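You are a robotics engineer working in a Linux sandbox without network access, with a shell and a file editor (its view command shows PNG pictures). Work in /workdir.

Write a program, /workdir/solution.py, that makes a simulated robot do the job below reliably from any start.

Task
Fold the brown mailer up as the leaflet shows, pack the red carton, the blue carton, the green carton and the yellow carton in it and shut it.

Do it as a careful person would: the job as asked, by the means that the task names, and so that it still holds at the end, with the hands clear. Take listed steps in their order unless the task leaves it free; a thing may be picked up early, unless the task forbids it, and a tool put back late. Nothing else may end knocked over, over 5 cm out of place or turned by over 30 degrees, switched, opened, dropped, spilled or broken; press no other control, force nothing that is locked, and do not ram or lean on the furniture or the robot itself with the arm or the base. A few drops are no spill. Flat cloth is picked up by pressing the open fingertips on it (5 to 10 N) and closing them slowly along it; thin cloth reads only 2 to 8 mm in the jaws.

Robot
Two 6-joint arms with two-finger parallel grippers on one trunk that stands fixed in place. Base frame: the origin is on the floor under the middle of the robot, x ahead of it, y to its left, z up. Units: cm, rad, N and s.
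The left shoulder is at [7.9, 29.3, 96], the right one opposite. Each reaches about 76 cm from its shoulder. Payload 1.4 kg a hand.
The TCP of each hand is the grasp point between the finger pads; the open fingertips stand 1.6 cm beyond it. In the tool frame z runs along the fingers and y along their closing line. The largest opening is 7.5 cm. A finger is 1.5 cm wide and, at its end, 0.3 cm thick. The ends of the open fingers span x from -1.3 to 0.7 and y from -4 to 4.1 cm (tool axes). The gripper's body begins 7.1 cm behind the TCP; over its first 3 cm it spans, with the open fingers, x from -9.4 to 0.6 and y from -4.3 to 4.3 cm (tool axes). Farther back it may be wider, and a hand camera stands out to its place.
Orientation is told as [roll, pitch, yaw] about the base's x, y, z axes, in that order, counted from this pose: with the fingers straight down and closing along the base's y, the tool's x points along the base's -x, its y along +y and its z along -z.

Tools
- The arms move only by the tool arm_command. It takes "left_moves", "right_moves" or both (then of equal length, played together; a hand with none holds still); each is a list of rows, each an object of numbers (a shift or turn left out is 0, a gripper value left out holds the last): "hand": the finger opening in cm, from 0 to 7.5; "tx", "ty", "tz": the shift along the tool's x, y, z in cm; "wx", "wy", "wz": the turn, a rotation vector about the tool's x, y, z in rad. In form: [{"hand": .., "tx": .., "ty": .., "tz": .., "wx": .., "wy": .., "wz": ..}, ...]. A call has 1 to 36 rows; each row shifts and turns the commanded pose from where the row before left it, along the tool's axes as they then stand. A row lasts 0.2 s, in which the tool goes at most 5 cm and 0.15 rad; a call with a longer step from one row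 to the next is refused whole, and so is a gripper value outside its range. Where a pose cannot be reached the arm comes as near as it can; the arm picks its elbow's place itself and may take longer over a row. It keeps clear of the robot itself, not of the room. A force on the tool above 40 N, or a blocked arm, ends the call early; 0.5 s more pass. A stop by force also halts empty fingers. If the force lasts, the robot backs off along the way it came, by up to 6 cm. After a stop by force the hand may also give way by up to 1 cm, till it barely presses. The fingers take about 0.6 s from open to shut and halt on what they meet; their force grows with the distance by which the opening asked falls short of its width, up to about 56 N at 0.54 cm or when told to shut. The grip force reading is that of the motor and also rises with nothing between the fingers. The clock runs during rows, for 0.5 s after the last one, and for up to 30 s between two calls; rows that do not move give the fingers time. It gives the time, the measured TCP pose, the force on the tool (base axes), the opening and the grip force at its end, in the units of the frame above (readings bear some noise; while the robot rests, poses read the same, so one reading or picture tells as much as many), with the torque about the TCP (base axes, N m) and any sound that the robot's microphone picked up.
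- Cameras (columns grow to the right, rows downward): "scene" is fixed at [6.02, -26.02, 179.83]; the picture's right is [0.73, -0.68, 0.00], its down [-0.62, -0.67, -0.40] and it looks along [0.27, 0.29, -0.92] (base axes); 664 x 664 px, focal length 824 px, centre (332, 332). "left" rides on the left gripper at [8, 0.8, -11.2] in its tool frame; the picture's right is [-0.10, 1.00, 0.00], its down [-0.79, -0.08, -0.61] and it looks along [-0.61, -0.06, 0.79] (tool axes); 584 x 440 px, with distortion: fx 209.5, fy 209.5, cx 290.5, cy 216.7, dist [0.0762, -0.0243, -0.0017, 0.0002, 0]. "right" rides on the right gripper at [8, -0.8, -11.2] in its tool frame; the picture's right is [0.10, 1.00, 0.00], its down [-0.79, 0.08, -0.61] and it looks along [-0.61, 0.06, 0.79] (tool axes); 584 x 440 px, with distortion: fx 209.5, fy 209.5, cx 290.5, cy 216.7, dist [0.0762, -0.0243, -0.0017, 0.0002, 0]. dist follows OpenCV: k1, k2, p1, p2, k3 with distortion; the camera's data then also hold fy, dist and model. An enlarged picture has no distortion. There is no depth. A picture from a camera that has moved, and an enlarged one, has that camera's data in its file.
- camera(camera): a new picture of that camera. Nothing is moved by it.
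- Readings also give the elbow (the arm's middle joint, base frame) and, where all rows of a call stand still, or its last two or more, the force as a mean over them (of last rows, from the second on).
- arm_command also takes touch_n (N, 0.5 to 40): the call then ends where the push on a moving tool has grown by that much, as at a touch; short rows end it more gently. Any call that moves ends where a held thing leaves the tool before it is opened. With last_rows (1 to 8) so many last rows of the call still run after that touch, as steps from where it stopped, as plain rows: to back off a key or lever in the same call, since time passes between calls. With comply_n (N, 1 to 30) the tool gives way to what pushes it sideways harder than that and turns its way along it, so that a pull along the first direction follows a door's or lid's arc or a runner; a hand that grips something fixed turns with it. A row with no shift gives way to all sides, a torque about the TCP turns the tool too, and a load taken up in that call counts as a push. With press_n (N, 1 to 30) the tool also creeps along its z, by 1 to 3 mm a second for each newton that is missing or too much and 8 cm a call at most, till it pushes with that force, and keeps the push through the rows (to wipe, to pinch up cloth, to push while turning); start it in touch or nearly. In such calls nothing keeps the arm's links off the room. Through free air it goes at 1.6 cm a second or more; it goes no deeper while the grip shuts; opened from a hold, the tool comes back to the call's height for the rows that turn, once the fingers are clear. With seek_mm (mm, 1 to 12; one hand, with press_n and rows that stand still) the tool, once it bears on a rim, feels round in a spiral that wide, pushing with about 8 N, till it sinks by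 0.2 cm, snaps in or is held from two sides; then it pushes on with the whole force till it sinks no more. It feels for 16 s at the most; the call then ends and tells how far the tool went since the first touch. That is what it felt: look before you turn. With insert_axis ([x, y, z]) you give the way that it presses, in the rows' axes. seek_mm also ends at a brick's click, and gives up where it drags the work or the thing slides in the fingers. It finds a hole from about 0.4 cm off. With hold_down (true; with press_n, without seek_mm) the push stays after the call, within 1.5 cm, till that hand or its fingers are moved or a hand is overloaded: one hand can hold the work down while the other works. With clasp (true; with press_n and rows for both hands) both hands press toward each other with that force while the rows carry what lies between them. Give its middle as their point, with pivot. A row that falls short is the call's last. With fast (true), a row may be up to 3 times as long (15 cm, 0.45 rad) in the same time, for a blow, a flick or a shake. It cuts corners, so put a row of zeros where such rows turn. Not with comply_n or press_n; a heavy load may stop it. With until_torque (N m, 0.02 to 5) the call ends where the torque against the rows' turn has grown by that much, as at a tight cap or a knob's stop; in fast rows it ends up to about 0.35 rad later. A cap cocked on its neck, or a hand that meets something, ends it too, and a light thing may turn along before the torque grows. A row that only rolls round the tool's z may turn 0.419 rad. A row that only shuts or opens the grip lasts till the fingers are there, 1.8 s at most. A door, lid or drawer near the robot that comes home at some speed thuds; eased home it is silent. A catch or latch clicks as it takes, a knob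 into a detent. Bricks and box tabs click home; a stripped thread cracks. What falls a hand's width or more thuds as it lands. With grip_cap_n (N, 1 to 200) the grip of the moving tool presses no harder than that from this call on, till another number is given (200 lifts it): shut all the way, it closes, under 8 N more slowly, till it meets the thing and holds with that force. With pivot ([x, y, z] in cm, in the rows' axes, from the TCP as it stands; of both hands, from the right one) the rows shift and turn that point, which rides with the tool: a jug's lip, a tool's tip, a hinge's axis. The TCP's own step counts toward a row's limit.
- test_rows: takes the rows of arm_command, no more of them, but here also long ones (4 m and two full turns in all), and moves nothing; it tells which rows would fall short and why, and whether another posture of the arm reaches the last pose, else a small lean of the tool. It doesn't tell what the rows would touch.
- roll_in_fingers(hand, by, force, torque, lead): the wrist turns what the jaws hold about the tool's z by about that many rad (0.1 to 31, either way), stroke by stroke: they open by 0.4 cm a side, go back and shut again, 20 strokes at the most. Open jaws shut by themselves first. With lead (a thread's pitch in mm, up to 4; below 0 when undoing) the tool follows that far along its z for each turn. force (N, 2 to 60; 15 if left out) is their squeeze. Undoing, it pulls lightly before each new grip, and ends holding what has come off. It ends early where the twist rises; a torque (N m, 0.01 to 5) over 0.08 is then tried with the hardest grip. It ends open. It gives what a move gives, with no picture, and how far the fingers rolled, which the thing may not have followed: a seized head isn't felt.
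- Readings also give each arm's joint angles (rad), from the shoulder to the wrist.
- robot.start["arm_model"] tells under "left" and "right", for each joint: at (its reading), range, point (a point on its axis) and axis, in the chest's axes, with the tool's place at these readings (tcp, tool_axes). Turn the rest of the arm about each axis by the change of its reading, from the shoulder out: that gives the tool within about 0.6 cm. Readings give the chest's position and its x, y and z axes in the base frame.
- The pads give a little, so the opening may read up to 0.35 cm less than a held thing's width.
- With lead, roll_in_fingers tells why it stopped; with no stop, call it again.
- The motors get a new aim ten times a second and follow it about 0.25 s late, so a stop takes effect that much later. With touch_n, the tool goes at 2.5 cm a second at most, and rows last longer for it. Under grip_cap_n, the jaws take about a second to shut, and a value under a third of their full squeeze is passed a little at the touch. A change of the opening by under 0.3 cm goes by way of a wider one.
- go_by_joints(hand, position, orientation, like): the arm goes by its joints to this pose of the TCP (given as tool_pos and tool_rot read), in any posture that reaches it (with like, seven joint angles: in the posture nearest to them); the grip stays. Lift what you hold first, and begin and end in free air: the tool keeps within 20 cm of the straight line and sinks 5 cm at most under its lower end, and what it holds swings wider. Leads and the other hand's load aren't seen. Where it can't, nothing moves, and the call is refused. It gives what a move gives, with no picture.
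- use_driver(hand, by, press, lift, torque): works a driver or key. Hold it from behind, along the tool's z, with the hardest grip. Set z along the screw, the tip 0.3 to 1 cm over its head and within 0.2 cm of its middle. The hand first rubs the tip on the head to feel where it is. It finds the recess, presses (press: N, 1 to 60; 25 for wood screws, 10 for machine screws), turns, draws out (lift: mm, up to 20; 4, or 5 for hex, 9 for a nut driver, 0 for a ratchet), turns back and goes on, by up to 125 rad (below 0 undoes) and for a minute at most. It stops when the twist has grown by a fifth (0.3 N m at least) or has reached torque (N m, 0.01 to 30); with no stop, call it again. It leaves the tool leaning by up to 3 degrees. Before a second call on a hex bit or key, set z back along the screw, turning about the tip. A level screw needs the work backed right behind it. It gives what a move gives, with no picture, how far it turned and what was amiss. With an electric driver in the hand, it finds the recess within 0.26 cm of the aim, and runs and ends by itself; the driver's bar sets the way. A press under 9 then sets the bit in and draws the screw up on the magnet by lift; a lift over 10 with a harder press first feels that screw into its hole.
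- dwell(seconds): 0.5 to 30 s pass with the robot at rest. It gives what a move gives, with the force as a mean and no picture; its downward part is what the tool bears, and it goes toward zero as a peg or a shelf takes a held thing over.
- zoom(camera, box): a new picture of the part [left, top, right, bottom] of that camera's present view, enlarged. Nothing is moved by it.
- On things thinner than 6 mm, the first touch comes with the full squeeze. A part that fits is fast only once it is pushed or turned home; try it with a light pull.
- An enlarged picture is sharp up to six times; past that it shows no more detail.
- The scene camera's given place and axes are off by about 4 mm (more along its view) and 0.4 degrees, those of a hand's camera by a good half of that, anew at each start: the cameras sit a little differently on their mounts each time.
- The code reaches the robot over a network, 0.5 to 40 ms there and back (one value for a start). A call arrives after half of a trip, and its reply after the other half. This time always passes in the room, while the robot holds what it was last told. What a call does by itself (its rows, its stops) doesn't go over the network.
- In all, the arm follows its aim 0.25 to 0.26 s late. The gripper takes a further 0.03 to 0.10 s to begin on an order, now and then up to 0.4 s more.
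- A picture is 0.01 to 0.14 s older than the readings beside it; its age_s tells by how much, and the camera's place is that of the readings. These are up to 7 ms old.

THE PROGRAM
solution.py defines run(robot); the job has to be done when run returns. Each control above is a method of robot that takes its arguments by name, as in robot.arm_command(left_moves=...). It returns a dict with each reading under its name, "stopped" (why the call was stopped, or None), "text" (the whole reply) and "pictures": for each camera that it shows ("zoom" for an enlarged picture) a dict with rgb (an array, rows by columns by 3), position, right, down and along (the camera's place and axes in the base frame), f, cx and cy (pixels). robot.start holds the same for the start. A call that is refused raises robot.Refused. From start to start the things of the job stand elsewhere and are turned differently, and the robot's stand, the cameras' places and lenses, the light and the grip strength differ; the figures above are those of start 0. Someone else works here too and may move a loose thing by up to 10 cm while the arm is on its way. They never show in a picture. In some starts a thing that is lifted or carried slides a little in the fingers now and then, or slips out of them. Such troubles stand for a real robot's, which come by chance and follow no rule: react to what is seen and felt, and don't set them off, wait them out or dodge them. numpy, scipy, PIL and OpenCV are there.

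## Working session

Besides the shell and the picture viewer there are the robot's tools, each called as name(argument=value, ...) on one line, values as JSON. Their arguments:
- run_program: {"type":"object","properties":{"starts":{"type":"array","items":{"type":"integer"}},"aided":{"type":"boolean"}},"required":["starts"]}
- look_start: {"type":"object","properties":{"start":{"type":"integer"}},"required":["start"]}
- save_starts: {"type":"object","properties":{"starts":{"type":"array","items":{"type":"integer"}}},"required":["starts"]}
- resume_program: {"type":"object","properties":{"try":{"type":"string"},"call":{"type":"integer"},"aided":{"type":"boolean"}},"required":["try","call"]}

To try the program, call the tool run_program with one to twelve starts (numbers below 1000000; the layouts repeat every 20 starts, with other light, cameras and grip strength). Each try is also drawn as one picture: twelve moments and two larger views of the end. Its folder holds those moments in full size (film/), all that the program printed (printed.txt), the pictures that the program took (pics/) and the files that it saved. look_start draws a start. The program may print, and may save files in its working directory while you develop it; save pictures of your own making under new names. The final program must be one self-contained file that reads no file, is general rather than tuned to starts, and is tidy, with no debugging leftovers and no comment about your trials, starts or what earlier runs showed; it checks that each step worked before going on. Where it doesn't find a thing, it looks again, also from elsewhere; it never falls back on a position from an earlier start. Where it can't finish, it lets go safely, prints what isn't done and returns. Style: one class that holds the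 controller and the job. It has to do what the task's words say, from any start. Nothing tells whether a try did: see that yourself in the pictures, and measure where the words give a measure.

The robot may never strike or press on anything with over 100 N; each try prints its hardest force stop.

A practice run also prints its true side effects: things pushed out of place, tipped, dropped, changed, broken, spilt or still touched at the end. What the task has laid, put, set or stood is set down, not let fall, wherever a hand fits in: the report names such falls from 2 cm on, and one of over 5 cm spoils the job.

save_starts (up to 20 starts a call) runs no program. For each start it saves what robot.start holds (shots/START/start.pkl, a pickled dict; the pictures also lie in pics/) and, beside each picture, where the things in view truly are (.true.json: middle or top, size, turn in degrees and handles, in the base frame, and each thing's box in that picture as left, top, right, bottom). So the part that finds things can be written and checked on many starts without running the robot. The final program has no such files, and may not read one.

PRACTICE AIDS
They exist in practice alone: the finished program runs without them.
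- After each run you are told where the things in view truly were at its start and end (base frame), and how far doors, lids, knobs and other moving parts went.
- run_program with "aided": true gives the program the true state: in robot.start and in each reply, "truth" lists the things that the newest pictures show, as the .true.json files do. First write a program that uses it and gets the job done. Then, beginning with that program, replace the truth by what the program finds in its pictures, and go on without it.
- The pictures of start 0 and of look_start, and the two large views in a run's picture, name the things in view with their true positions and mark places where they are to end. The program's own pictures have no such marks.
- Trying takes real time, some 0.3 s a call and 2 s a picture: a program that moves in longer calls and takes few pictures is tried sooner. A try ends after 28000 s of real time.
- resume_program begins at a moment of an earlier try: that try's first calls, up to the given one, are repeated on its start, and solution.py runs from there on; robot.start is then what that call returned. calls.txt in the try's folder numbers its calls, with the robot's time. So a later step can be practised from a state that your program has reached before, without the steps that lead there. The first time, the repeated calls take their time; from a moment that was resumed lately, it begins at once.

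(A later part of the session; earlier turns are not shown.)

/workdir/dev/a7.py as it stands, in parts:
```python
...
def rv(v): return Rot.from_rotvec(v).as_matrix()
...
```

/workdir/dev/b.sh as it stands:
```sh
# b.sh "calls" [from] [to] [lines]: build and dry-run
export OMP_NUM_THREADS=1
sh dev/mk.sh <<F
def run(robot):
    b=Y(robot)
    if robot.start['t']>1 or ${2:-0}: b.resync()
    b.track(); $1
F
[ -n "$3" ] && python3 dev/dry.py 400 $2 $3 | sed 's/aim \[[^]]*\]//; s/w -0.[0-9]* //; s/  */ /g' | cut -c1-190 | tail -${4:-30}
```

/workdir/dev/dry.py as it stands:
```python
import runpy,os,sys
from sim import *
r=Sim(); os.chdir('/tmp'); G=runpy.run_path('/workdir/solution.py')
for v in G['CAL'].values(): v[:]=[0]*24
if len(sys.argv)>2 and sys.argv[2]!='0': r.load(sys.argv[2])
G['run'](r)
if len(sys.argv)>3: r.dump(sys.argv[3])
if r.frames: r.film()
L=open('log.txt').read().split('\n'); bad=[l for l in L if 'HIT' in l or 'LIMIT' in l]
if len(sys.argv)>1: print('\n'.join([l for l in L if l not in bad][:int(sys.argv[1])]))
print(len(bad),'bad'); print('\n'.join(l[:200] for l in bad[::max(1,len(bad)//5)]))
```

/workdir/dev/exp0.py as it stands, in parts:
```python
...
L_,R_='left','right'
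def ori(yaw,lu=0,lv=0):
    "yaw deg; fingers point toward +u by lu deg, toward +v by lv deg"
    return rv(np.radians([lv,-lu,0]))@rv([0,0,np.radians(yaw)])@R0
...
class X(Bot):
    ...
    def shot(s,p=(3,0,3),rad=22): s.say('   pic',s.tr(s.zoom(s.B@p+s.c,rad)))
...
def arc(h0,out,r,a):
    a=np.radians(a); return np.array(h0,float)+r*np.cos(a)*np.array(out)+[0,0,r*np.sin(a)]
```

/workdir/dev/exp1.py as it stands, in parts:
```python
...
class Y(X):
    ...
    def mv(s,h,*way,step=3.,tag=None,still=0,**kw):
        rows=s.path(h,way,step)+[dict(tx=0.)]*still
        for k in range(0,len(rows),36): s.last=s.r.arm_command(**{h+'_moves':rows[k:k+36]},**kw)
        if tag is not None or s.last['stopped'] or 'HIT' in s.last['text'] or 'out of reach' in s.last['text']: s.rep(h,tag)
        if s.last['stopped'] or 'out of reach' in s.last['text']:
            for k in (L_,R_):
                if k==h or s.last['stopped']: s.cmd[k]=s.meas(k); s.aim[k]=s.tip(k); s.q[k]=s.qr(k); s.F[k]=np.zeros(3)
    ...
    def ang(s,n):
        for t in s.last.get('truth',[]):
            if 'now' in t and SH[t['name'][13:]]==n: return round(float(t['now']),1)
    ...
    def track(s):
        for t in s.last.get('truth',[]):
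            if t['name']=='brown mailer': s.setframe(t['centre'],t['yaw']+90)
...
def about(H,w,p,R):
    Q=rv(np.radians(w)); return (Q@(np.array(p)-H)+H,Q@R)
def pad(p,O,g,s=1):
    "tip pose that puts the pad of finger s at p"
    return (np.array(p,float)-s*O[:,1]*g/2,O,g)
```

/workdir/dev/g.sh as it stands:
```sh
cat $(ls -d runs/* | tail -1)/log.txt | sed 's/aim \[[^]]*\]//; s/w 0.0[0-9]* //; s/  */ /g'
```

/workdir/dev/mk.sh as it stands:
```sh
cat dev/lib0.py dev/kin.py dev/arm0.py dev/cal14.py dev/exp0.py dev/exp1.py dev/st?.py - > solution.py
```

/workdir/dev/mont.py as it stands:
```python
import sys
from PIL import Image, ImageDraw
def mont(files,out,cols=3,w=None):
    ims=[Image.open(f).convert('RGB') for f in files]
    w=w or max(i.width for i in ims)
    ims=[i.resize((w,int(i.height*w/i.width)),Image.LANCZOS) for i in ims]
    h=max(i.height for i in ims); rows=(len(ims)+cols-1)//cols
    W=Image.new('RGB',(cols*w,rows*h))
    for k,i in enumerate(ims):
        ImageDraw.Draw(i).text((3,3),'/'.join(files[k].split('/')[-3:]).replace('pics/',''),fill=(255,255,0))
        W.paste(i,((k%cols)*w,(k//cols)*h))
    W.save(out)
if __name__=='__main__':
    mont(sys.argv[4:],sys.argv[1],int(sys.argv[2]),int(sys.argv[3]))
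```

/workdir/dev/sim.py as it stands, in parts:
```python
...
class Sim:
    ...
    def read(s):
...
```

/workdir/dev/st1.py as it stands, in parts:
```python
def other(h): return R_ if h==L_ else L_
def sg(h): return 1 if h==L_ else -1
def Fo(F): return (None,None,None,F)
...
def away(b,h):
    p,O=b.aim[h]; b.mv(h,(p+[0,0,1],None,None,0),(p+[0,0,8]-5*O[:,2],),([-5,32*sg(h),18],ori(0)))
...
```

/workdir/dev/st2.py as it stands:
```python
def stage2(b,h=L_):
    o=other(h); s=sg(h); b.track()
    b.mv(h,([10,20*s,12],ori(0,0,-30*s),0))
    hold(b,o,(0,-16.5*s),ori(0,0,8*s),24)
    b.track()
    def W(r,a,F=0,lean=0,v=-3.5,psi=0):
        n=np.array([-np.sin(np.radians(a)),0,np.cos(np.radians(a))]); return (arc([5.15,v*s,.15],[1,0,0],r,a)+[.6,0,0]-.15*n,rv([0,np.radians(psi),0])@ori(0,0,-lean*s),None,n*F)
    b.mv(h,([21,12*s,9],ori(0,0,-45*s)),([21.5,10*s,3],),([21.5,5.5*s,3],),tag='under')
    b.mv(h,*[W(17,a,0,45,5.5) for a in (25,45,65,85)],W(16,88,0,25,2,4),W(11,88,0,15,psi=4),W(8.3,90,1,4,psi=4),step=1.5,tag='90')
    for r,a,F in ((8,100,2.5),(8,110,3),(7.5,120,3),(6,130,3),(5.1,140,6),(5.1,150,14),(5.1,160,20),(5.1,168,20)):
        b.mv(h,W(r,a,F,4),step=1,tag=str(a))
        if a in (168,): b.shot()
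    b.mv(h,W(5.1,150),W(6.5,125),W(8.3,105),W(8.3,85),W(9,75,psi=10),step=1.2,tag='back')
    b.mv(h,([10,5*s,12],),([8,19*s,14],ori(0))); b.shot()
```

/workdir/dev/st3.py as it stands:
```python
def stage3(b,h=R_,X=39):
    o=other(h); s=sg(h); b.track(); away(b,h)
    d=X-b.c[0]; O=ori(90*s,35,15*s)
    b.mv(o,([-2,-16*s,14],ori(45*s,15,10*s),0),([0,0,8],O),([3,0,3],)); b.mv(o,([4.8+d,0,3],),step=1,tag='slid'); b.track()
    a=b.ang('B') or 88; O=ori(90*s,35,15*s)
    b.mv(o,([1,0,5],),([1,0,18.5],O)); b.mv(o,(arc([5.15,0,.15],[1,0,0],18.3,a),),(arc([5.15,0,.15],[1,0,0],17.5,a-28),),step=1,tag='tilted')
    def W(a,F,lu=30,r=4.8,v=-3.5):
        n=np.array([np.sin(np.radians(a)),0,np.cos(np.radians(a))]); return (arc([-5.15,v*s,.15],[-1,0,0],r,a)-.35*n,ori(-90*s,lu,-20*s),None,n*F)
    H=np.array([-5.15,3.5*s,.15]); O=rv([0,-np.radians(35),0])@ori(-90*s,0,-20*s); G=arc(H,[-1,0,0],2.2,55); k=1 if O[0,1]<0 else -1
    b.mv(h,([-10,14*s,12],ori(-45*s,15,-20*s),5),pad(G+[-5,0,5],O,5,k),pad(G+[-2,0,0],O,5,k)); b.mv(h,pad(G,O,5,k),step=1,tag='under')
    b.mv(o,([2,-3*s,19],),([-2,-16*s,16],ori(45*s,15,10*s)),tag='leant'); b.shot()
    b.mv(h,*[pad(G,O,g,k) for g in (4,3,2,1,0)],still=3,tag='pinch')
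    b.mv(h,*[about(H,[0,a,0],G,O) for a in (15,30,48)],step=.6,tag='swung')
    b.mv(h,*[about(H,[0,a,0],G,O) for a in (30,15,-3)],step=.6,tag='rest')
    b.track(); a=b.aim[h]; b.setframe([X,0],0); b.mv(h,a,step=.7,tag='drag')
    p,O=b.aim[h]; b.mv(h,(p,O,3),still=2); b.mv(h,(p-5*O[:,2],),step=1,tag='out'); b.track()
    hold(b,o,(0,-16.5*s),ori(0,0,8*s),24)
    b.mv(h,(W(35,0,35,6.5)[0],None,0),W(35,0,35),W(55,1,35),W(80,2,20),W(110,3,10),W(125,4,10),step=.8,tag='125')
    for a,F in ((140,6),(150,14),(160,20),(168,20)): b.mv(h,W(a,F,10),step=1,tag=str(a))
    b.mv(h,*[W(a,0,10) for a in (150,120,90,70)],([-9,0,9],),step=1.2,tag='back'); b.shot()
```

```bash
cd /workdir; python3 - <<'E'
s=open('dev/st2.py').read()
s=s.replace("b.mv(h,([10,5*s,12],),([8,19*s,14],ori(0)))","b.mv(h,([9,5*s,11],ori(0,0,-25*s)),([8,19*s,14],ori(0)))").replace("W(8.3,105),W(8.3,85),W(9,75,psi=10)","W(8.3,105),W(9.5,88,0,10,0)").replace("W(11,88,0,15,psi=4),W(8.3,90,1,4,psi=4)","W(11,90,0,15,psi=4),W(9,94,1,4,psi=4)")
open('dev/st2.py','w').write(s)
s=open('dev/st3.py').read()
s=s.replace("None,n*F)","None,rv([0,.3*(a>135),0])@n*F)").replace("    for a,F in ((140","    b.mv(o,Fo([-4,0,-26]))\n    for a,F in ((140").replace("15,30,48","15,30,42")
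open('dev/st3.py','w').write(s)
E
sh dev/b.sh "stage1(b); stage2(b); stage3(b)" 0 3 12 | cut -c1-170
```

```text
hold 108.4 l at [ 0.02 16.73 0.24] F [ 1.8 0.5 23. ] box[39.1 -0.2 0.2] 0/0 F=43 B=93 Lbe=-44 Li=1 Rbe=-44
125 114.3 r at [-2.51 3.41 4.33] F [-7.6 -4.3 2.7] box[40.1 -0.1 0.2] 2/0 F=118 B=93 Lbe=-44 Lt=-1 Li=1 Rbe=-44
140 116.1 r at [-1.92 3.29 3.39] F [-8.2 -4.9 5.2] box[40.3 -0.1 0.1] 3/0 F=130 B=93 Lbe=-44 Lt=-1 Li=1 Rbe=-44
150 117.2 r at [-2.13 3.06 2.43] F [-9.5 -3.8 11.8] box[40.4 -0.1 0.2] 3/0 F=137 B=93 Lfe=-4 Lbe=-44 Lt=-1 Li=1 Rfe=-4 Rbe=-44
160 118.1 r at [-4.16 1.27 0.28] F [-2. 1.9 3. ] box[40.5 -0. 0.2] 4/0 F=102 B=93 Lbe=-44 Li=1 Rbe=-44
168 118.8 r at [-4.18 1.2 0.16] F [-7.6 -5.3 15.3] box[40.6 -0. 0.2] 4/0 F=103 B=93 Lbe=-44 Lt=-1 Li=1 Rbe=-44
back 122.9 r at [-8.98 0.31 9.04] F [ 3.1 6.1 -0.9] box[41.1 0.1 0.2] 6/0 F=72 B=93 Lbe=-44 Lt=-1 Li=2 Rbe=-44
 pic box[41.1 0.1 0.2] 6/0 F=72 B=93 Lbe=-44 Lt=-1 Li=2 Rbe=-44

2 bad
90 54.8 l at [ 5.67 -3.95 9.18] F [-9. 8. -1.7] ["sound HIT [('l_rail', 'p_T_0')]"] box[32.3 2.5 0.2] 2/0 B=86 Lid=4 Lbe=29 Ri=1
back 65.5 l at [6.23 0.16 9.59] F [ 8.4 -5.6 1. ] ["sound HIT [('l_cam', 'p_T_0')]"] box[31.5 2.4 0.2] 4/0 B=93 Lbe=-44 Rbe=-44 Rt=-1 Ri=1
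```

run_program(starts=[14], aided=true)

```text
start 14: the program ran to its end; ended at 138 s after 64 calls; force stops 0; side effects: mailer left inner is still touched; picture: runs/023_start14/film.png
truly, at the start (base frame, cm): brown mailer middle [33.5, 0.3, 74.1], turned -83.0 degrees; red carton middle [50.5, 20.3, 75.0], turned -134.0 degrees; brown mailer inside top [33.9, 0.3, 74.3], turned -83.0 degrees; blue carton middle [49.8, -21.6, 75.0], turned 89.0 degrees; green carton middle [58.0, 20.4, 75.0], turned 83.0 degrees; yellow carton middle [55.6, -16.1, 75.0], turned -110.0 degrees; brown mailer right inner wall middle [35.6, -17.3, 74.1], turned to -0.0 degrees (shut 90.0, open 0.0); brown mailer left inner wall middle [31.3, 17.8, 74.1], turned to -0.0 degrees (shut 90.0, open 0.0); brown mailer right wall top middle [35.3, -14.3, 74.1], turned to -0.0 degrees (shut 90.0, open 0.0); brown mailer right front ear middle [27.1, -11.3, 74.1], turned to -0.0 degrees (shut 90.0, open 0.0); brown mailer left wall top middle [31.7, 14.8, 74.1], turned to -0.0 degrees (shut 90.0, open 0.0); brown mailer right outer wall middle [34.9, -11.3, 74.1], turned to -0.0 degrees (shut 90.0, open 0.0)
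truly, at the end (base frame, cm): brown mailer middle [40.2, -0.3, 74.2], turned -87.0 degrees; red carton middle [50.5, 20.3, 75.0], turned -134.0 degrees; brown mailer inside top [40.6, -0.3, 74.3], turned -87.0 degrees; blue carton middle [50.6, -21.6, 75.0], turned 76.0 degrees; green carton middle [58.0, 20.4, 75.0], turned 83.0 degrees; yellow carton middle [55.6, -16.1, 75.0], turned -110.0 degrees; brown mailer left inner wall middle [39.1, 17.3, 74.1], turned to 0.8 degrees (shut 90.0, open 0.0); brown mailer left wall top middle [39.3, 14.3, 74.1], turned to -0.6 degrees (shut 90.0, open 0.0); brown mailer left outer wall middle [39.5, 11.3, 74.2], turned to -0.2 degrees (shut 90.0, open 0.0); brown mailer left front ear middle [33.7, 10.0, 76.7], turned to -6.8 degrees (shut 90.0, open 0.0); brown mailer left back ear middle [45.7, 10.7, 76.6], turned to -5.2 degrees (shut 90.0, open 0.0); brown mailer front wall middle [34.5, -0.6, 76.8], turned to 79.8 degrees (shut 90.0, open 0.0); brown mailer left lid wing middle [48.2, 9.8, 84.1], turned to 0.1 degrees (shut 90.0, open 0.0); brown mailer back wall middle [46.2, 0.0, 76.8], turned to 71.2 degrees (shut 90.0, open 0.0); brown mailer lid middle [48.7, 0.2, 84.1], turned to -0.3 degrees (shut 90.0, open 0.0); brown mailer right outer wall middle [40.8, -11.9, 74.2], turned to 0.0 degrees (shut 90.0, open 0.0)
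truly, parts that move: brown mailer right inner wall turns from 90 (shut) to 0 (open) degrees: -0 at the start, -0 to 0.9 on the way, 0.6 at the end; brown mailer left inner wall turns from 90 (shut) to 0 (open) degrees: -0 at the start, -0 to 1.3 on the way, 0.8 at the end; brown mailer right wall top turns from 90 (shut) to 0 (open) degrees: -0 at the start, -0.7 to 0.1 on the way, -0.1 at the end; brown mailer right front ear turns from 90 (shut) to 0 (open) degrees: -0 at the start, -16.4 to 2.1 on the way, -6.8 at the end; brown mailer left wall top turns from 90 (shut) to 0 (open) degrees: -0 at the start, -0.6 to 1.2 on the way, -0.6 at the end; brown mailer right outer wall turns from 90 (shut) to 0 (open) degrees: -0 at the start, -1.1 to 2.6 on the way, 0 at the end; brown mailer right back ear turns from 90 (shut) to 0 (open) degrees: 0 at the start, -28.8 to 0.2 on the way, -11.8 at the end; brown mailer back wall turns from 90 (shut) to 0 (open) degrees: -0 at the start, -1.9 to 151.6 on the way, 71.2 at the end
```

```bash
cd /workdir; sh dev/g.sh | tail -34 | cut -c1-150
```

```text
drag 46.7 l at [6.16 9.93 2.29] F [-4.1 -0.9 0.6] w 0.19 box[33.3 4.1 0.3] 1/1 Lbe=57 B=24 B~23
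out 49.8 l at [ 5.34 12.6 6.08] F [-0.2 -0.4 -1.2] w 6.05 box[33.1 4.2 0.1] 1/0 Lbe=37 B=24 B~26
hold 56.8 r at [ 0.2 -16.96 0.02] F [-2.3 -0.4 18.7] box[33.1 4.2 0.2] 1/0 Lbe=37
under 59.4 l at [21.06 5.78 2.99] F [-4. -0.4 0.6] box[33.1 4.2 0.2] 1/0 B~24 Lbe=37 B=24
90 65.0 l at [ 5.44 -4.06 9.35] F [-2.7 3.4 0.3] box[33.1 4.2 0.2] 1/0 B~89 Lid=5 B=89
100 65.9 l at [ 3.74 -3.31 8.06] F [ 6.7 -3. -0.1] box[33.1 4.2 0.4] 1/2 B~101 Lid=5 Ro=1 B=101
110 66.8 l at [ 2.99 -3.54 7.65] F [ 8.1 -2.5 1.9] box[33. 4.2 0.7] 1/3 B~106 Lid=5 Ro=2 B=108 Rbe=-1 Rfe=2
120 67.9 l at [ 1.59 -3.2 6.66] F [ 5.9 -1.9 -0.7] box[33. 4.2 0.5] 1/2 B~120 Lid=5 Ro=1 B=121 Rfe=1
130 68.8 l at [ 1.55 -3.25 5.23] F [2.2 0.2 3.7] box[33. 4.2 0.4] 1/2 B~127 Lid=3 B=128 Ro=1 Rbe=-1
140 69.8 l at [ 1.03 -3.19 4.22] F [ 3.9 -0.3 13.1] box[33. 4.2 0.3] 1/1 B=136 B~136 Lid=3 Rbe=-2
150 70.9 l at [ 0.2 -2.91 3.4 ] F [ 9.7 -0.1 20.4] box[33. 4.2 0.1] 1/0 B=142 B~143 Lid=8 Rbe=-9
160 71.8 l at [-0.21 -2.74 2.5 ] F [ 8.9 1.2 27.7] box[33. 4.2 0.1] 1/0 B=147 B~148 Lid=11 Rbe=-20
168 72.6 l at [-0.25 -2.76 2.01] F [ 5.2 2. 32.8] box[33. 4.2 0.1] 1/0 B=151 B~151 Lid=12 Rbe=-28
 pic box[33. 4.2 0.1] 1/0 B=151 B~151 Lid=12 Rbe=-28
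back 76.2 l at [5.96 0.43 9.52] F [ 5.4 -2.9 -0.4] box[33. 4.2 0.2] 1/0 B~89 B=88 Rbe=-16
 pic box[33. 4.2 0.2] 1/0 Rbe=-16 Lbe=-5
slid 88.4 l at [10.8 -0.04 3.28] F [-3.5 2.7 1.1] box[37.9 5. 0.2] -9/0 B=71 B~38 Lbe=-5 Rbe=-16
tilted 94.7 l at [17.29 0.28 12.41] F [-5.5 1.7 0.3] box[38.7 4.8 2.6] -8/26 B~43 B=70 Lbe=-5 Rbe=-12
under 100.0 r at [-4.3 -3.69 3.4 ] F [-0.7 -3. 1.4] w 5.04 box[38.8 4.8 2.4] -8/24 B~42 B=68
leant 103.4 l at [-1.84 16.31 16.28] F [-3.1 0.1 -0.5] box[38.6 4.8 2.1] -8/21 B=68 Rbe=-9
 pic box[38.6 4.8 2.1] -8/21 B=68 Rbe=-9
pinch 105.6 r at [-5.71 -3.39 2.64] F [ 1. -0.6 4. ] w 0.34 box[37.6 4.8 1.5] -10/14 F=34 B=69 Rbe=-8
swung 108.3 r at [-3.99 -2.97 2.7 ] F [-1.9 -1.9 2.5] w 0.36 box[39.1 5. 1.4] -11/14 F=77 B=69 Rbe=-8
rest 111.3 r at [-6.83 -3.62 1.71] F [ 0.4 -0.7 2.7] w 0.21 box[36.4 5. 0.9] -9/8 F=44 B=69 Rbe=-11
drag 113.8 r at [-5.04 -3.5 1.74] F [ 0.7 2. -0.3] w 0.21 box[39.2 -0.2 0.9] -1/8 F=43 B=69 Rbe=-11
out 116.7 r at [-7.83 -4.5 5.68] F [ 2.3 2.2 -2.7] w 3.02 box[39. -0.3 0.7] 0/7 F=38 B=70 Rbe=-11
hold 122.7 l at [-0.02 16.99 0.01] F [ 1.4 -0.8 20.3] box[39.3 -0.3 0.2] 1/0 F=38 Lbe=-5
125 128.7 r at [-2.33 3.62 4.48] F [-6.4 -2.5 2.1] box[40.2 -0.3 0.1] 3/0 F=113 Lbe=-5 B=71 B~60
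140 130.6 r at [-1.61 3.22 3.49] F [-5.9 -2.2 5. ] box[40.2 -0.3 0.1] 3/0 F=128 Lbe=-5 B=71 B~60
150 131.7 r at [-1.28 3.01 2.69] F [-3.9 0.2 12.2] box[40.2 -0.3 0.1] 3/0 F=138 Lfe=-2 Lbe=-5 B=71 B~60 Rfe=-2
160 132.7 r at [-1.44 2.79 2.05] F [-4.5 -0.1 25.3] box[40.2 -0.3 0.1] 3/0 F=142 Lfe=-9 Lbe=-5 B=71 B~60 Rfe=-9
168 133.4 r at [-1.63 2.59 1.4 ] F [-2.8 -0.9 29.5] box[40.2 -0.3 0.1] 3/0 F=145 Lfe=-16 Lbe=-5 B=71 B~60 Rfe=-16
back 137.6 r at [-8.88 0.52 8.96] F [ 1.6 1.7 -1. ] box[40.2 -0.3 0.2] 3/0 Lfe=-6 Lbe=-5 F=79 Rfe=-6 B=71 B~60
 pic box[40.2 -0.3 0.2] 3/0 Lfe=-6 Lbe=-5 F=79 Rfe=-6 B=71 B~60
```

```bash
cd /workdir
cat > dev/st4.py <<'E'
def grab(b,h):
    s=sg(h); b.track(); O=ori(-90*s,0,-42*s); G=np.array([-5.15,4*s,3.6]); A=arc([-5.15,4*s,.15],[-1,0,0],3.5,b.ang('F') or 80)
    b.mv(h,([-6,14*s,14],ori(-60*s,0,-30*s),4),(A+[0,1*s,5],O),(A,)); b.mv(h,(A,O,0),(G,),still=3); b.mv(h,Fo([0,0,-13]),tag='grab')
def drop(b,h):
    s=sg(h); p,O=b.aim[h]; b.mv(h,Fo(0),(p,O,4),still=2); b.mv(h,(p+[0,1*s,5],),([-6,18*s,14],ori(-45*s,0,-30*s),0))
def ears(b,h,top=150):
    s=sg(h); b.track()
    def P(e,a,r=3.1): a=np.radians(a); return [e*(5.3-r*np.sin(a)+.5*np.cos(a)),s*(8.5+r*np.cos(a)+.5*np.sin(a)),2]
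    O=ori(-90*s,0,-35*s)
    b.mv(h,([-9.5,12*s,7],O,0),([-9.5,11.5*s,2],)); b.mv(h,*[(P(-1,a),) for a in np.linspace(0,top,7)],step=1,tag='fe')
    b.mv(h,(P(-1,100),),(P(-1,50),),([-2,15*s,6],),step=1.5)
    Q=lambda a:rv([0,0,s*np.radians(np.interp(a,[20,100],[0,60]))])@ori(0,0,-45*s)
    b.mv(h,([4,17*s,5],Q(0)),([9.5,15*s,2.5],),([9.5,11.6*s,2],)); b.mv(h,*[(P(1,a),Q(a)) for a in np.linspace(0,top,7)],step=1,tag='be')
    b.mv(h,(P(1,100),),(P(1,50),Q(50)),([0,16*s,6],Q(0)),step=1.5); b.shot()
def stage4(b):
    away(b,R_); p,O=b.aim[L_]; b.mv(L_,(p+[0,0,1],None,None,0),(p+[0,0,8],))
    grab(b,L_); ears(b,R_); drop(b,L_); grab(b,R_); ears(b,L_)
E
cat > dev/st5.py <<'E'
def side(b,h):
    o=other(h); s=sg(h); b.track(); G,OG=b.aim[o]; u=-3
    Q=lambda lean,lu=12:rv([0,-np.radians(lu),0])@ori(0,0,-lean*s)
    b.mv(h,([u,24*s,6],Q(45,0),0)); p,R=about(G,[3*s,0,0],G,OG)
    b.mv(o,Fo(0),(p+[.3,0,2.2],R),step=1,tag='lifted')
    b.mv(h,([u,22*s,.5],),([u,18.5*s,.5],),step=1.5); b.mv(o,(G,OG),Fo([0,0,-15]),step=1,tag='down')
    def A(H,r,a,lean,F):
        n=np.array([0,-s*np.sin(np.radians(a)),np.cos(np.radians(a))]); return (arc([u,H[0]*s,H[1]],[0,s,0],r,a)-.35*n,Q(lean),None,n*F)
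    b.mv(h,*[A((8.83,.15),9.5,a,l,1.5) for a,l in ((20,45),(40,45),(60,40))],step=1,tag='o60')
    b.mv(h,*[A((8.83,.15),9.5,a,l,1.5) for a,l in ((78,30),(95,25))],step=1,tag='o95'); b.shot()
    for a in (120,140,160,180): b.mv(h,A((8.83,5.65),4.2,a,np.interp(a,[100,180],[25,0]),3),step=.7,tag='t%d'%a)
    b.shot()
    for a in (195,215,235,255):
        p,R,_,F=A((8.2,5.6),3.6,a,0,3); g=9.3-p[1]*s; b.mv(h,(p+[0,s*(g/2+.2),0],R,g,F*[1,0,1]),step=.7,tag='i%d'%a)
    b.mv(h,([u,8.5*s,2.2],R,1.1,0),still=2,tag='1.1'); b.mv(h,(None,None,.6),still=2,tag='.6'); b.shot((0,8*s,3),10); b.mv(h,Fo([0,0,-15]),still=2,tag='down')
    b.mv(h,Fo(0),(None,None,3),still=2,tag='open'); b.mv(h,([u,8.5*s,9],),([-6,18*s,14],)); b.shot((0,8*s,3),10)
def stage5(b): side(b,L_)
E
sh dev/b.sh "stage4(b); stage5(b)" 3 5 44 | cut -c1-190
```

```text
grab 14.3 l at [-5.23 4.09 3.5 ] F [-2.7 0.6 12.6] w 0.24 box[41. 0.1 0.1] 6/0 F=89 B=93 Lbe=-44 Rbe=-44
fe 21.7 r at [-2.83 -6.27 1.98] F [ 7.7 -0.4 -1.3] box[40.7 0.7 0.2] 6/0 F=90 B=93 Lbe=-44 Rfe=145 Rbe=-44
be 32.4 r at [ 3.3 -6. 2.17] F [-5. -3. 3.7] box[40. 1.4 0.2] 7/0 F=91 B=93 Lbe=-44 Rfe=79 Rbe=-44
 pic box[40.1 1.6 0.2] 7/0 F=91 B=93 Lbe=-44 Rfe=79 Rbe=-44
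grab 46.2 r at [-5.05 -4.03 3.51] F [-2.7 0.4 11.4] w 0.24 box[41.7 0.9 0.2] 4/0 F=89 B=93 Lbe=-44 Rfe=79 Rbe=-44
fe 52.2 l at [-2.91 6.24 1.97] F [ 7.2 -0.7 -1.5] box[41.8 0.5 0.2] 5/0 F=89 B=93 Lfe=150 Lbe=-44 Rfe=79 Rbe=-44
be 62.9 l at [3.29 5.99 2.17] F [-3.9 4.1 4.1] box[41.8 -0.2 0.2] 4/0 F=89 B=93 Lfe=81 Lbe=-44 Rfe=79 Rbe=-44
 pic box[41.7 -0.3 0.2] 4/0 F=89 B=93 Lfe=81 Lbe=-44 Rfe=79 Rbe=-44
lifted 69.0 r at [-4.94 -3.02 5.58] F [-0.9 0.9 -3.2] w 0.23 box[41.6 1.2 2.4] 6/13 F=78 B=93 Lfe=81 Lbe=-44 Rfe=79 Rbe=-44 Ro=2
down 72.8 r at [-5.41 -4.15 2.65] F [2.1 0.6 7.7] w 0.24 box[41.5 -0.3 0.2] 3/0 F=90 B=93 Lfe=80 Lbe=-44 Lo=8 Lt=4 Li=4 Rfe=79 Rbe=-44
o60 75.5 l at [-3.12 13.68 8.3 ] F [-0.4 2. -4.2] box[41.8 -0.7 0.2] 3/0 F=90 B=93 Lfe=87 Lbe=-44 Lo=56 Lt=4 Li=4 Rfe=79 Rbe=-44
 pic box[41.9 -1.6 0.2] 2/0 F=90 B=93 Lfe=88 Lbe=-44 Lo=59 Lt=11 Li=11 Rfe=79 Rbe=-44
t140 79.2 l at [-3.05 5.7 8.7 ] F [-5. 6.5 2.5] box[42.1 -1.6 0.2] 2/0 F=89 B=82 Lfe=90 Lbe=-52 Lo=90 Lt=28 Li=9 Lw=7 Rfe=79 Rbe=-44
t160 80.3 l at [-3.06 4.82 7.47] F [-5. 5.9 2.8] box[42.1 -1.5 0.2] 2/0 F=89 B=82 Lfe=89 Lbe=-52 Lo=90 Lt=55 Li=8 Lw=7 Rfe=79 Rbe=-44
t180 81.4 l at [-3.17 4.85 5.97] F [-5. 6.3 2.8] box[42.1 -1.4 0.2] 2/0 F=89 B=85 Lfe=89 Lbe=-50 Lo=85 Lt=86 Li=7 Lw=7 Rfe=79 Rbe=-44
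 pic box[42.1 -1.4 0.2] 2/0 F=89 B=85 Lfe=89 Lbe=-50 Lo=85 Lt=86 Li=7 Lw=7 Rfe=79 Rbe=-44
i195 82.7 l at [-3.29 8.07 4.9 ] F [ 4.7 -3.9 2.2] w 4.68 box[42. -1.4 0.2] 2/0 F=89 B=91 Lfe=85 Lbe=-44 Lo=37 Lt=103 Li=6 Lw=7 Rfe=79 Rbe=-44
i215 83.6 l at [-3.34 8.69 3.92] F [-0.2 1.3 6.4] w 4.26 box[41.9 -1.5 0.2] 2/0 F=90 B=90 Lfe=85 Lbe=-44 Lo=27 Lt=117 Li=6 Lw=7 Rfe=79 Rbe=-44
 pic box[41.6 -1.3 0.2] 3/0 F=90 B=86 Lfe=90 Lbe=-44 Lo=3 Lt=150 Li=8 Lw=7 Rfe=79 Rbe=-44
 pic box[41.1 -1.5 0.2] 3/0 F=91 B=89 Lfe=88 Lbe=-44 Lo=44 Lt=82 Lw=7 Rfe=79 Rbe=-44

8 bad
o95 77.2 l at [-3. 11.32 8.51] F [-3.9 13.5 1.3] ["sound HIT [('p_T_0', 'r_m5')]"] box[41.9 -1.6 0.2] 2/0 F=90 B=93 Lfe=88 Lbe=-44 Lo=59 Lt=11 Li=11 Rfe=79 Rbe=-4
t120 78.1 l at [-3.06 7.05 9.42] F [-5.4 5.1 0.6] ["sound HIT [('p_T_0', 'r_m5')]"] box[42. -1.7 0.2] 2/0 F=90 B=82 Lfe=89 Lbe=-52 Lo=90 Lt=6 Li=5 Lw=7 Rfe=79 Rbe
i235 84.5 l at [-3.22 9.18 3.46] F [-0.6 0.8 15.6] w 3.52 ["sound HIT [('l_m5', 'p_T_0')]"] box[41.9 -1.5 0.1] 2/0 F=89 B=90 Lfe=83 Lbe=-44 Lo=20 Lt=123 Li=3 Lw=7 Rfe=79 R
i255 85.4 l at [-2.36 8.14 2.77] F [-0.6 -0.9 11. ] w 2.38 ["sound HIT [('l_m5', 'p_T_0')]"] box[42. -1.4 0.2] 3/0 F=89 B=88 Lfe=94 Lbe=-44 Lo=10 Lt=143 Li=7 Lw=5 Rfe=79 R
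1.1 86.5 l at [-2.51 7.88 2.55] F [ 0.7 -2.2 5.2] w 1.11 ["sound HIT [('l_m5', 'p_T_0')]"] box[41.8 -1.3 0.2] 3/0 F=90 B=87 Lfe=90 Lbe=-44 Lo=4 Lt=149 Li=8 Lw=7 Rfe=79 Rbe=-4
.6 87.6 l at [-2.64 7.71 2.53] F [ 1. -2.7 4.6] w 0.61 ["sound HIT [('l_m5', 'p_T_0')]"] box[41.6 -1.3 0.2] 3/0 F=90 B=86 Lfe=90 Lbe=-44 Lo=3 Lt=150 Li=8 Lw=7 Rfe=79 Rbe=-44
down 89.3 l at [-2.85 7.81 1.97] F [ 1.5 -3. 8.2] w 0.63 ["sound HIT [('l_m5', 'p_T_0')]"] box[41.4 -1.2 0.2] 3/0 F=90 B=85 Lfe=90 Lbe=-44 Lt=154 Li=10 Lw=7 Rfe=79 Rbe=-44
open 91.2 l at [-2.97 8.36 2.21] F [-1.4 -0.3 0.1] w 3.0 ["sound HIT [('l_m5', 'p_T_0')]"] box[41.3 -1.3 0.2] 3/0 F=91 B=85 Lfe=93 Lbe=-44 Lo=5 Lt=149 Li=7 Lw=7 Rfe=79 Rbe=-4
```

```bash
cd /workdir; python3 - <<'E'
s=open('dev/st5.py').read()
a=s.index("    for a in (120,140"); e=s.index("    b.mv(h,([u,8.5*s,2.2]")
s=s[:a]+"""    b.mv(h,A((8.83,5.65),4.2,120,30,2.5),step=.7,tag='t120')
    for a in (140,160,180,195,210,225,240,255):
        l=np.interp(a,[140,180,250],[45,25,0]); p,R,_,F=A((8.83,5.65),4.2,a,l,2.5) if a<=180 else A((8.2,5.65),3.6,a,l,2.5); g=(9.1-p[1]*s)/np.cos(np.radians(l))
        b.mv(h,(*pad(p,R,g,-s),F*[1,0,1]),step=.7,tag='a%d'%a)
        if a in (180,225): b.shot()
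"""+s[e:]
open('dev/st5.py','w').write(s)
s=open('dev/st4.py').read()
s=s.replace("([9.5,15*s,2.5],),([9.5,11.6*s,2],)); b.mv(h,*[(P(1,a),Q(a)) for a in np.linspace(0,top,7)]","([10.5,15*s,2.5],),([10.5,11*s,2],)); b.mv(h,*[(P(1,a),Q(a)) for a in np.linspace(-30,top,8)]")
open('dev/st4.py','w').write(s)
s=open('dev/st2.py').read()
s=s.replace("(5.1,140,6),(5.1,150,14),(5.1,160,20),(5.1,168,20)","(4.9,140,8),(4.7,150,18),(4.6,160,23),(4.6,168,23)")
open('dev/st2.py','w').write(s)
E
sh dev/b.sh "stage4(b); stage5(b)" 3 5 34 | cut -c1-190 | sed 's/Rfe.*//; s/box[^F]*F=/F=/'
```

```text
grab 14.3 l at [-5.23 4.09 3.5 ] F [-2.7 0.6 12.6] w 0.24 F=89 B=93 Lbe=-44 Rbe=-44
fe 21.7 r at [-2.83 -6.27 1.98] F [ 7.7 -0.4 -1.3] F=90 B=93 Lbe=-44 
be 32.8 r at [ 3.3 -6. 2.17] F [-5. -2.9 3.7] F=91 B=93 Lbe=-44 
 pic F=91 B=93 Lbe=-44 
grab 46.6 r at [-5.05 -4.03 3.51] F [-2.7 0.4 11.4] w 0.24 F=89 B=93 Lbe=-44 
fe 52.6 l at [-2.93 6.24 1.97] F [ 7.2 -0.7 -1.5] F=89 B=93 Lfe=149 Lbe=-44 
be 63.7 l at [3.29 5.99 2.17] F [-3.9 4.1 4.1] F=89 B=93 Lfe=80 Lbe=-44 
 pic F=89 B=93 Lfe=80 Lbe=-44 
lifted 69.8 r at [-4.92 -2.99 5.58] F [-0.9 0.9 -3.2] w 0.23 F=77 B=93 Lfe=80 Lbe=-44 
down 73.6 r at [-5.41 -4.12 2.63] F [2.1 0.7 7.2] w 0.24 F=90 B=93 Lfe=80 Lbe=-44 Lo=8 Lt=5 Li=4 
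o60 76.3 l at [-3.12 13.68 8.3 ] F [-0.4 2. -4.1] F=90 B=93 Lfe=87 Lbe=-44 Lo=55 Lt=4 Li=4 
 pic F=90 B=92 Lfe=88 Lbe=-44 Lo=59 Lt=11 Li=11 
a140 80.2 l at [-2.73 8.12 6.52] F [-0. 2.7 5. ] w 4.61 F=89 B=82 Lfe=89 Lbe=-52 Lo=90 Lt=20 Li=9 Lw=6 
a160 81.3 l at [-2.82 7.28 5.82] F [-0.6 2.6 0.2] w 5.0 F=89 B=83 Lfe=90 Lbe=-52 Lo=90 Lt=53 Li=7 Lw=6 
a180 82.4 l at [-2.94 6.92 5.01] F [-5.2 4.1 4.2] w 4.94 F=89 B=83 Lfe=89 Lbe=-51 Lo=88 Lt=83 Li=7 Lw=6 
 pic F=89 B=83 Lfe=89 Lbe=-51 Lo=88 Lt=83 Li=7 Lw=6 
a195 83.3 l at [-3.03 6.8 4.35] F [-5.3 4.2 3.9] w 4.75 F=89 B=84 Lfe=89 Lbe=-51 Lo=86 Lt=98 Li=8 Lw=6 
a210 84.2 l at [-3.02 6.33 3.92] F [-5.6 3.4 4.2] w 4.34 F=89 B=84 Lfe=89 Lbe=-51 Lo=87 Lt=102 Li=11 Lw=6 
a225 85.1 l at [-2.98 6.22 3.4 ] F [-5.5 3.4 3.8] w 3.75 F=89 B=82 Lfe=89 Lbe=-51 Lo=89 Lt=106 Li=18 Lw=6 
 pic F=89 B=82 Lfe=89 Lbe=-51 Lo=89 Lt=106 Li=18 Lw=6 
a240 86.0 l at [-2.95 6.53 2.86] F [-5.2 3.8 3.4] w 3.02 F=89 B=82 Lfe=89 Lbe=-52 Lo=89 Lt=105 Li=35 Lw=6 
a255 86.7 l at [-2.92 7. 2.45] F [-5.2 4. 2.8] w 2.18 F=90 B=83 Lfe=89 Lbe=-51 Lo=89 Lt=103 Li=54 Lw=6 
1.1 87.8 l at [-2.97 7.59 2.35] F [ 3.1 -5.8 0.9] w 1.13 F=90 B=83 Lfe=89 Lbe=-51 Lo=89 Lt=97 Li=79 Lw=6 
.6 88.9 l at [-3.01 7.84 2.33] F [ 2.2 -5.1 1.2] w 0.89 F=89 B=83 Lfe=89 Lbe=-51 Lo=88 Lt=97 Li=82 Lw=6 
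 pic F=89 B=83 Lfe=89 Lbe=-51 Lo=88 Lt=97 Li=82 Lw=6 
down 90.6 l at [-3.05 7.85 2.14] F [ 1.2 -4. 12.4] w 0.89 F=90 B=83 Lfe=89 Lbe=-51 Lo=88 Lt=99 Li=81 Lw=6 
open 92.5 l at [-3.03 7.81 2.18] F [ 0.4 -2.6 -1.7] w 3.01 F=90 B=83 Lfe=89 Lbe=-51 Lo=88 Lt=91 Li=71 Lw=6 
 pic F=91 B=90 Lfe=88 Lbe=-44 Lo=44 Lt=54 Li=41 Lw=6 

2 bad
o95 78.0 l at [-3.06 11.31 8.53] F [-4.4 13.8 1.7] ["sound HIT [('p_T_0', 'r_m5')]"] F=90 B=92 Lfe=88 Lbe=-44 Lo=59 Lt=11 Li=11 
t120 78.9 l at [-3.03 7.59 9.15] F [-2.7 3.5 2.5] ["sound HIT [('p_T_0', 'r_m5')]"] F=90 B=86 Lfe=89 Lbe=-53 Lo=87 Lt=5 Li=4 Lw=6 
```

```bash
cd /workdir; ls dev; wc -l dev/*.py; cat dev/b.sh dev/g.sh dev/l.sh
```

```text
a1.py
a2.py
a3.py
a4.py
a5.py
a6.py
a7.py
all0.png
all1.png
arm0.py
b.sh
cal14.pkl
cal14.py
cal9.pkl
d.sh
dry.py
exp0.py
exp1.py
g.sh
geo0.py
hinge.py
kin.py
l.sh
lib0.py
m.png
m2.png
mk.sh
model.py
mont.py
old_side.py
plan.py
rect.png
rect_raw.png
s.png
sim.py
st1.py
st2.py
st3.py
st4.py
st5.py
vis0.py
  131 dev/a1.py
  148 dev/a2.py
   89 dev/a3.py
  133 dev/a4.py
   15 dev/a5.py
   15 dev/a6.py
   71 dev/a7.py
   11 dev/arm0.py
    4 dev/cal14.py
   11 dev/dry.py
   49 dev/exp0.py
   65 dev/exp1.py
   33 dev/geo0.py
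    6 dev/hinge.py
   21 dev/kin.py
   40 dev/lib0.py
   65 dev/model.py
   14 dev/mont.py
   24 dev/old_side.py
   33 dev/plan.py
   52 dev/sim.py
   31 dev/st1.py
   14 dev/st2.py
   21 dev/st3.py
   17 dev/st4.py
   18 dev/st5.py
   55 dev/vis0.py
 1186 total
# b.sh "calls" [from] [to] [lines]: build and dry-run
export OMP_NUM_THREADS=1
sh dev/mk.sh <<F
def run(robot):
    b=Y(robot)
    if robot.start['t']>1 or ${2:-0}: b.resync()
    b.track(); $1
F
[ -n "$3" ] && python3 dev/dry.py 400 $2 $3 | sed 's/aim \[[^]]*\]//; s/w -0.[0-9]* //; s/  */ /g' | cut -c1-190 | tail -${4:-30}
cat $(ls -d runs/* | tail -1)/log.txt | sed 's/aim \[[^]]*\]//; s/w 0.0[0-9]* //; s/  */ /g'
d=$(ls -d runs/* | tail -1); cat $d/log.txt; python3 dev/mont.py dev/m.png ${1:-3} ${2:-500} $(ls $d/pics/*.png | grep -v /000_)
```

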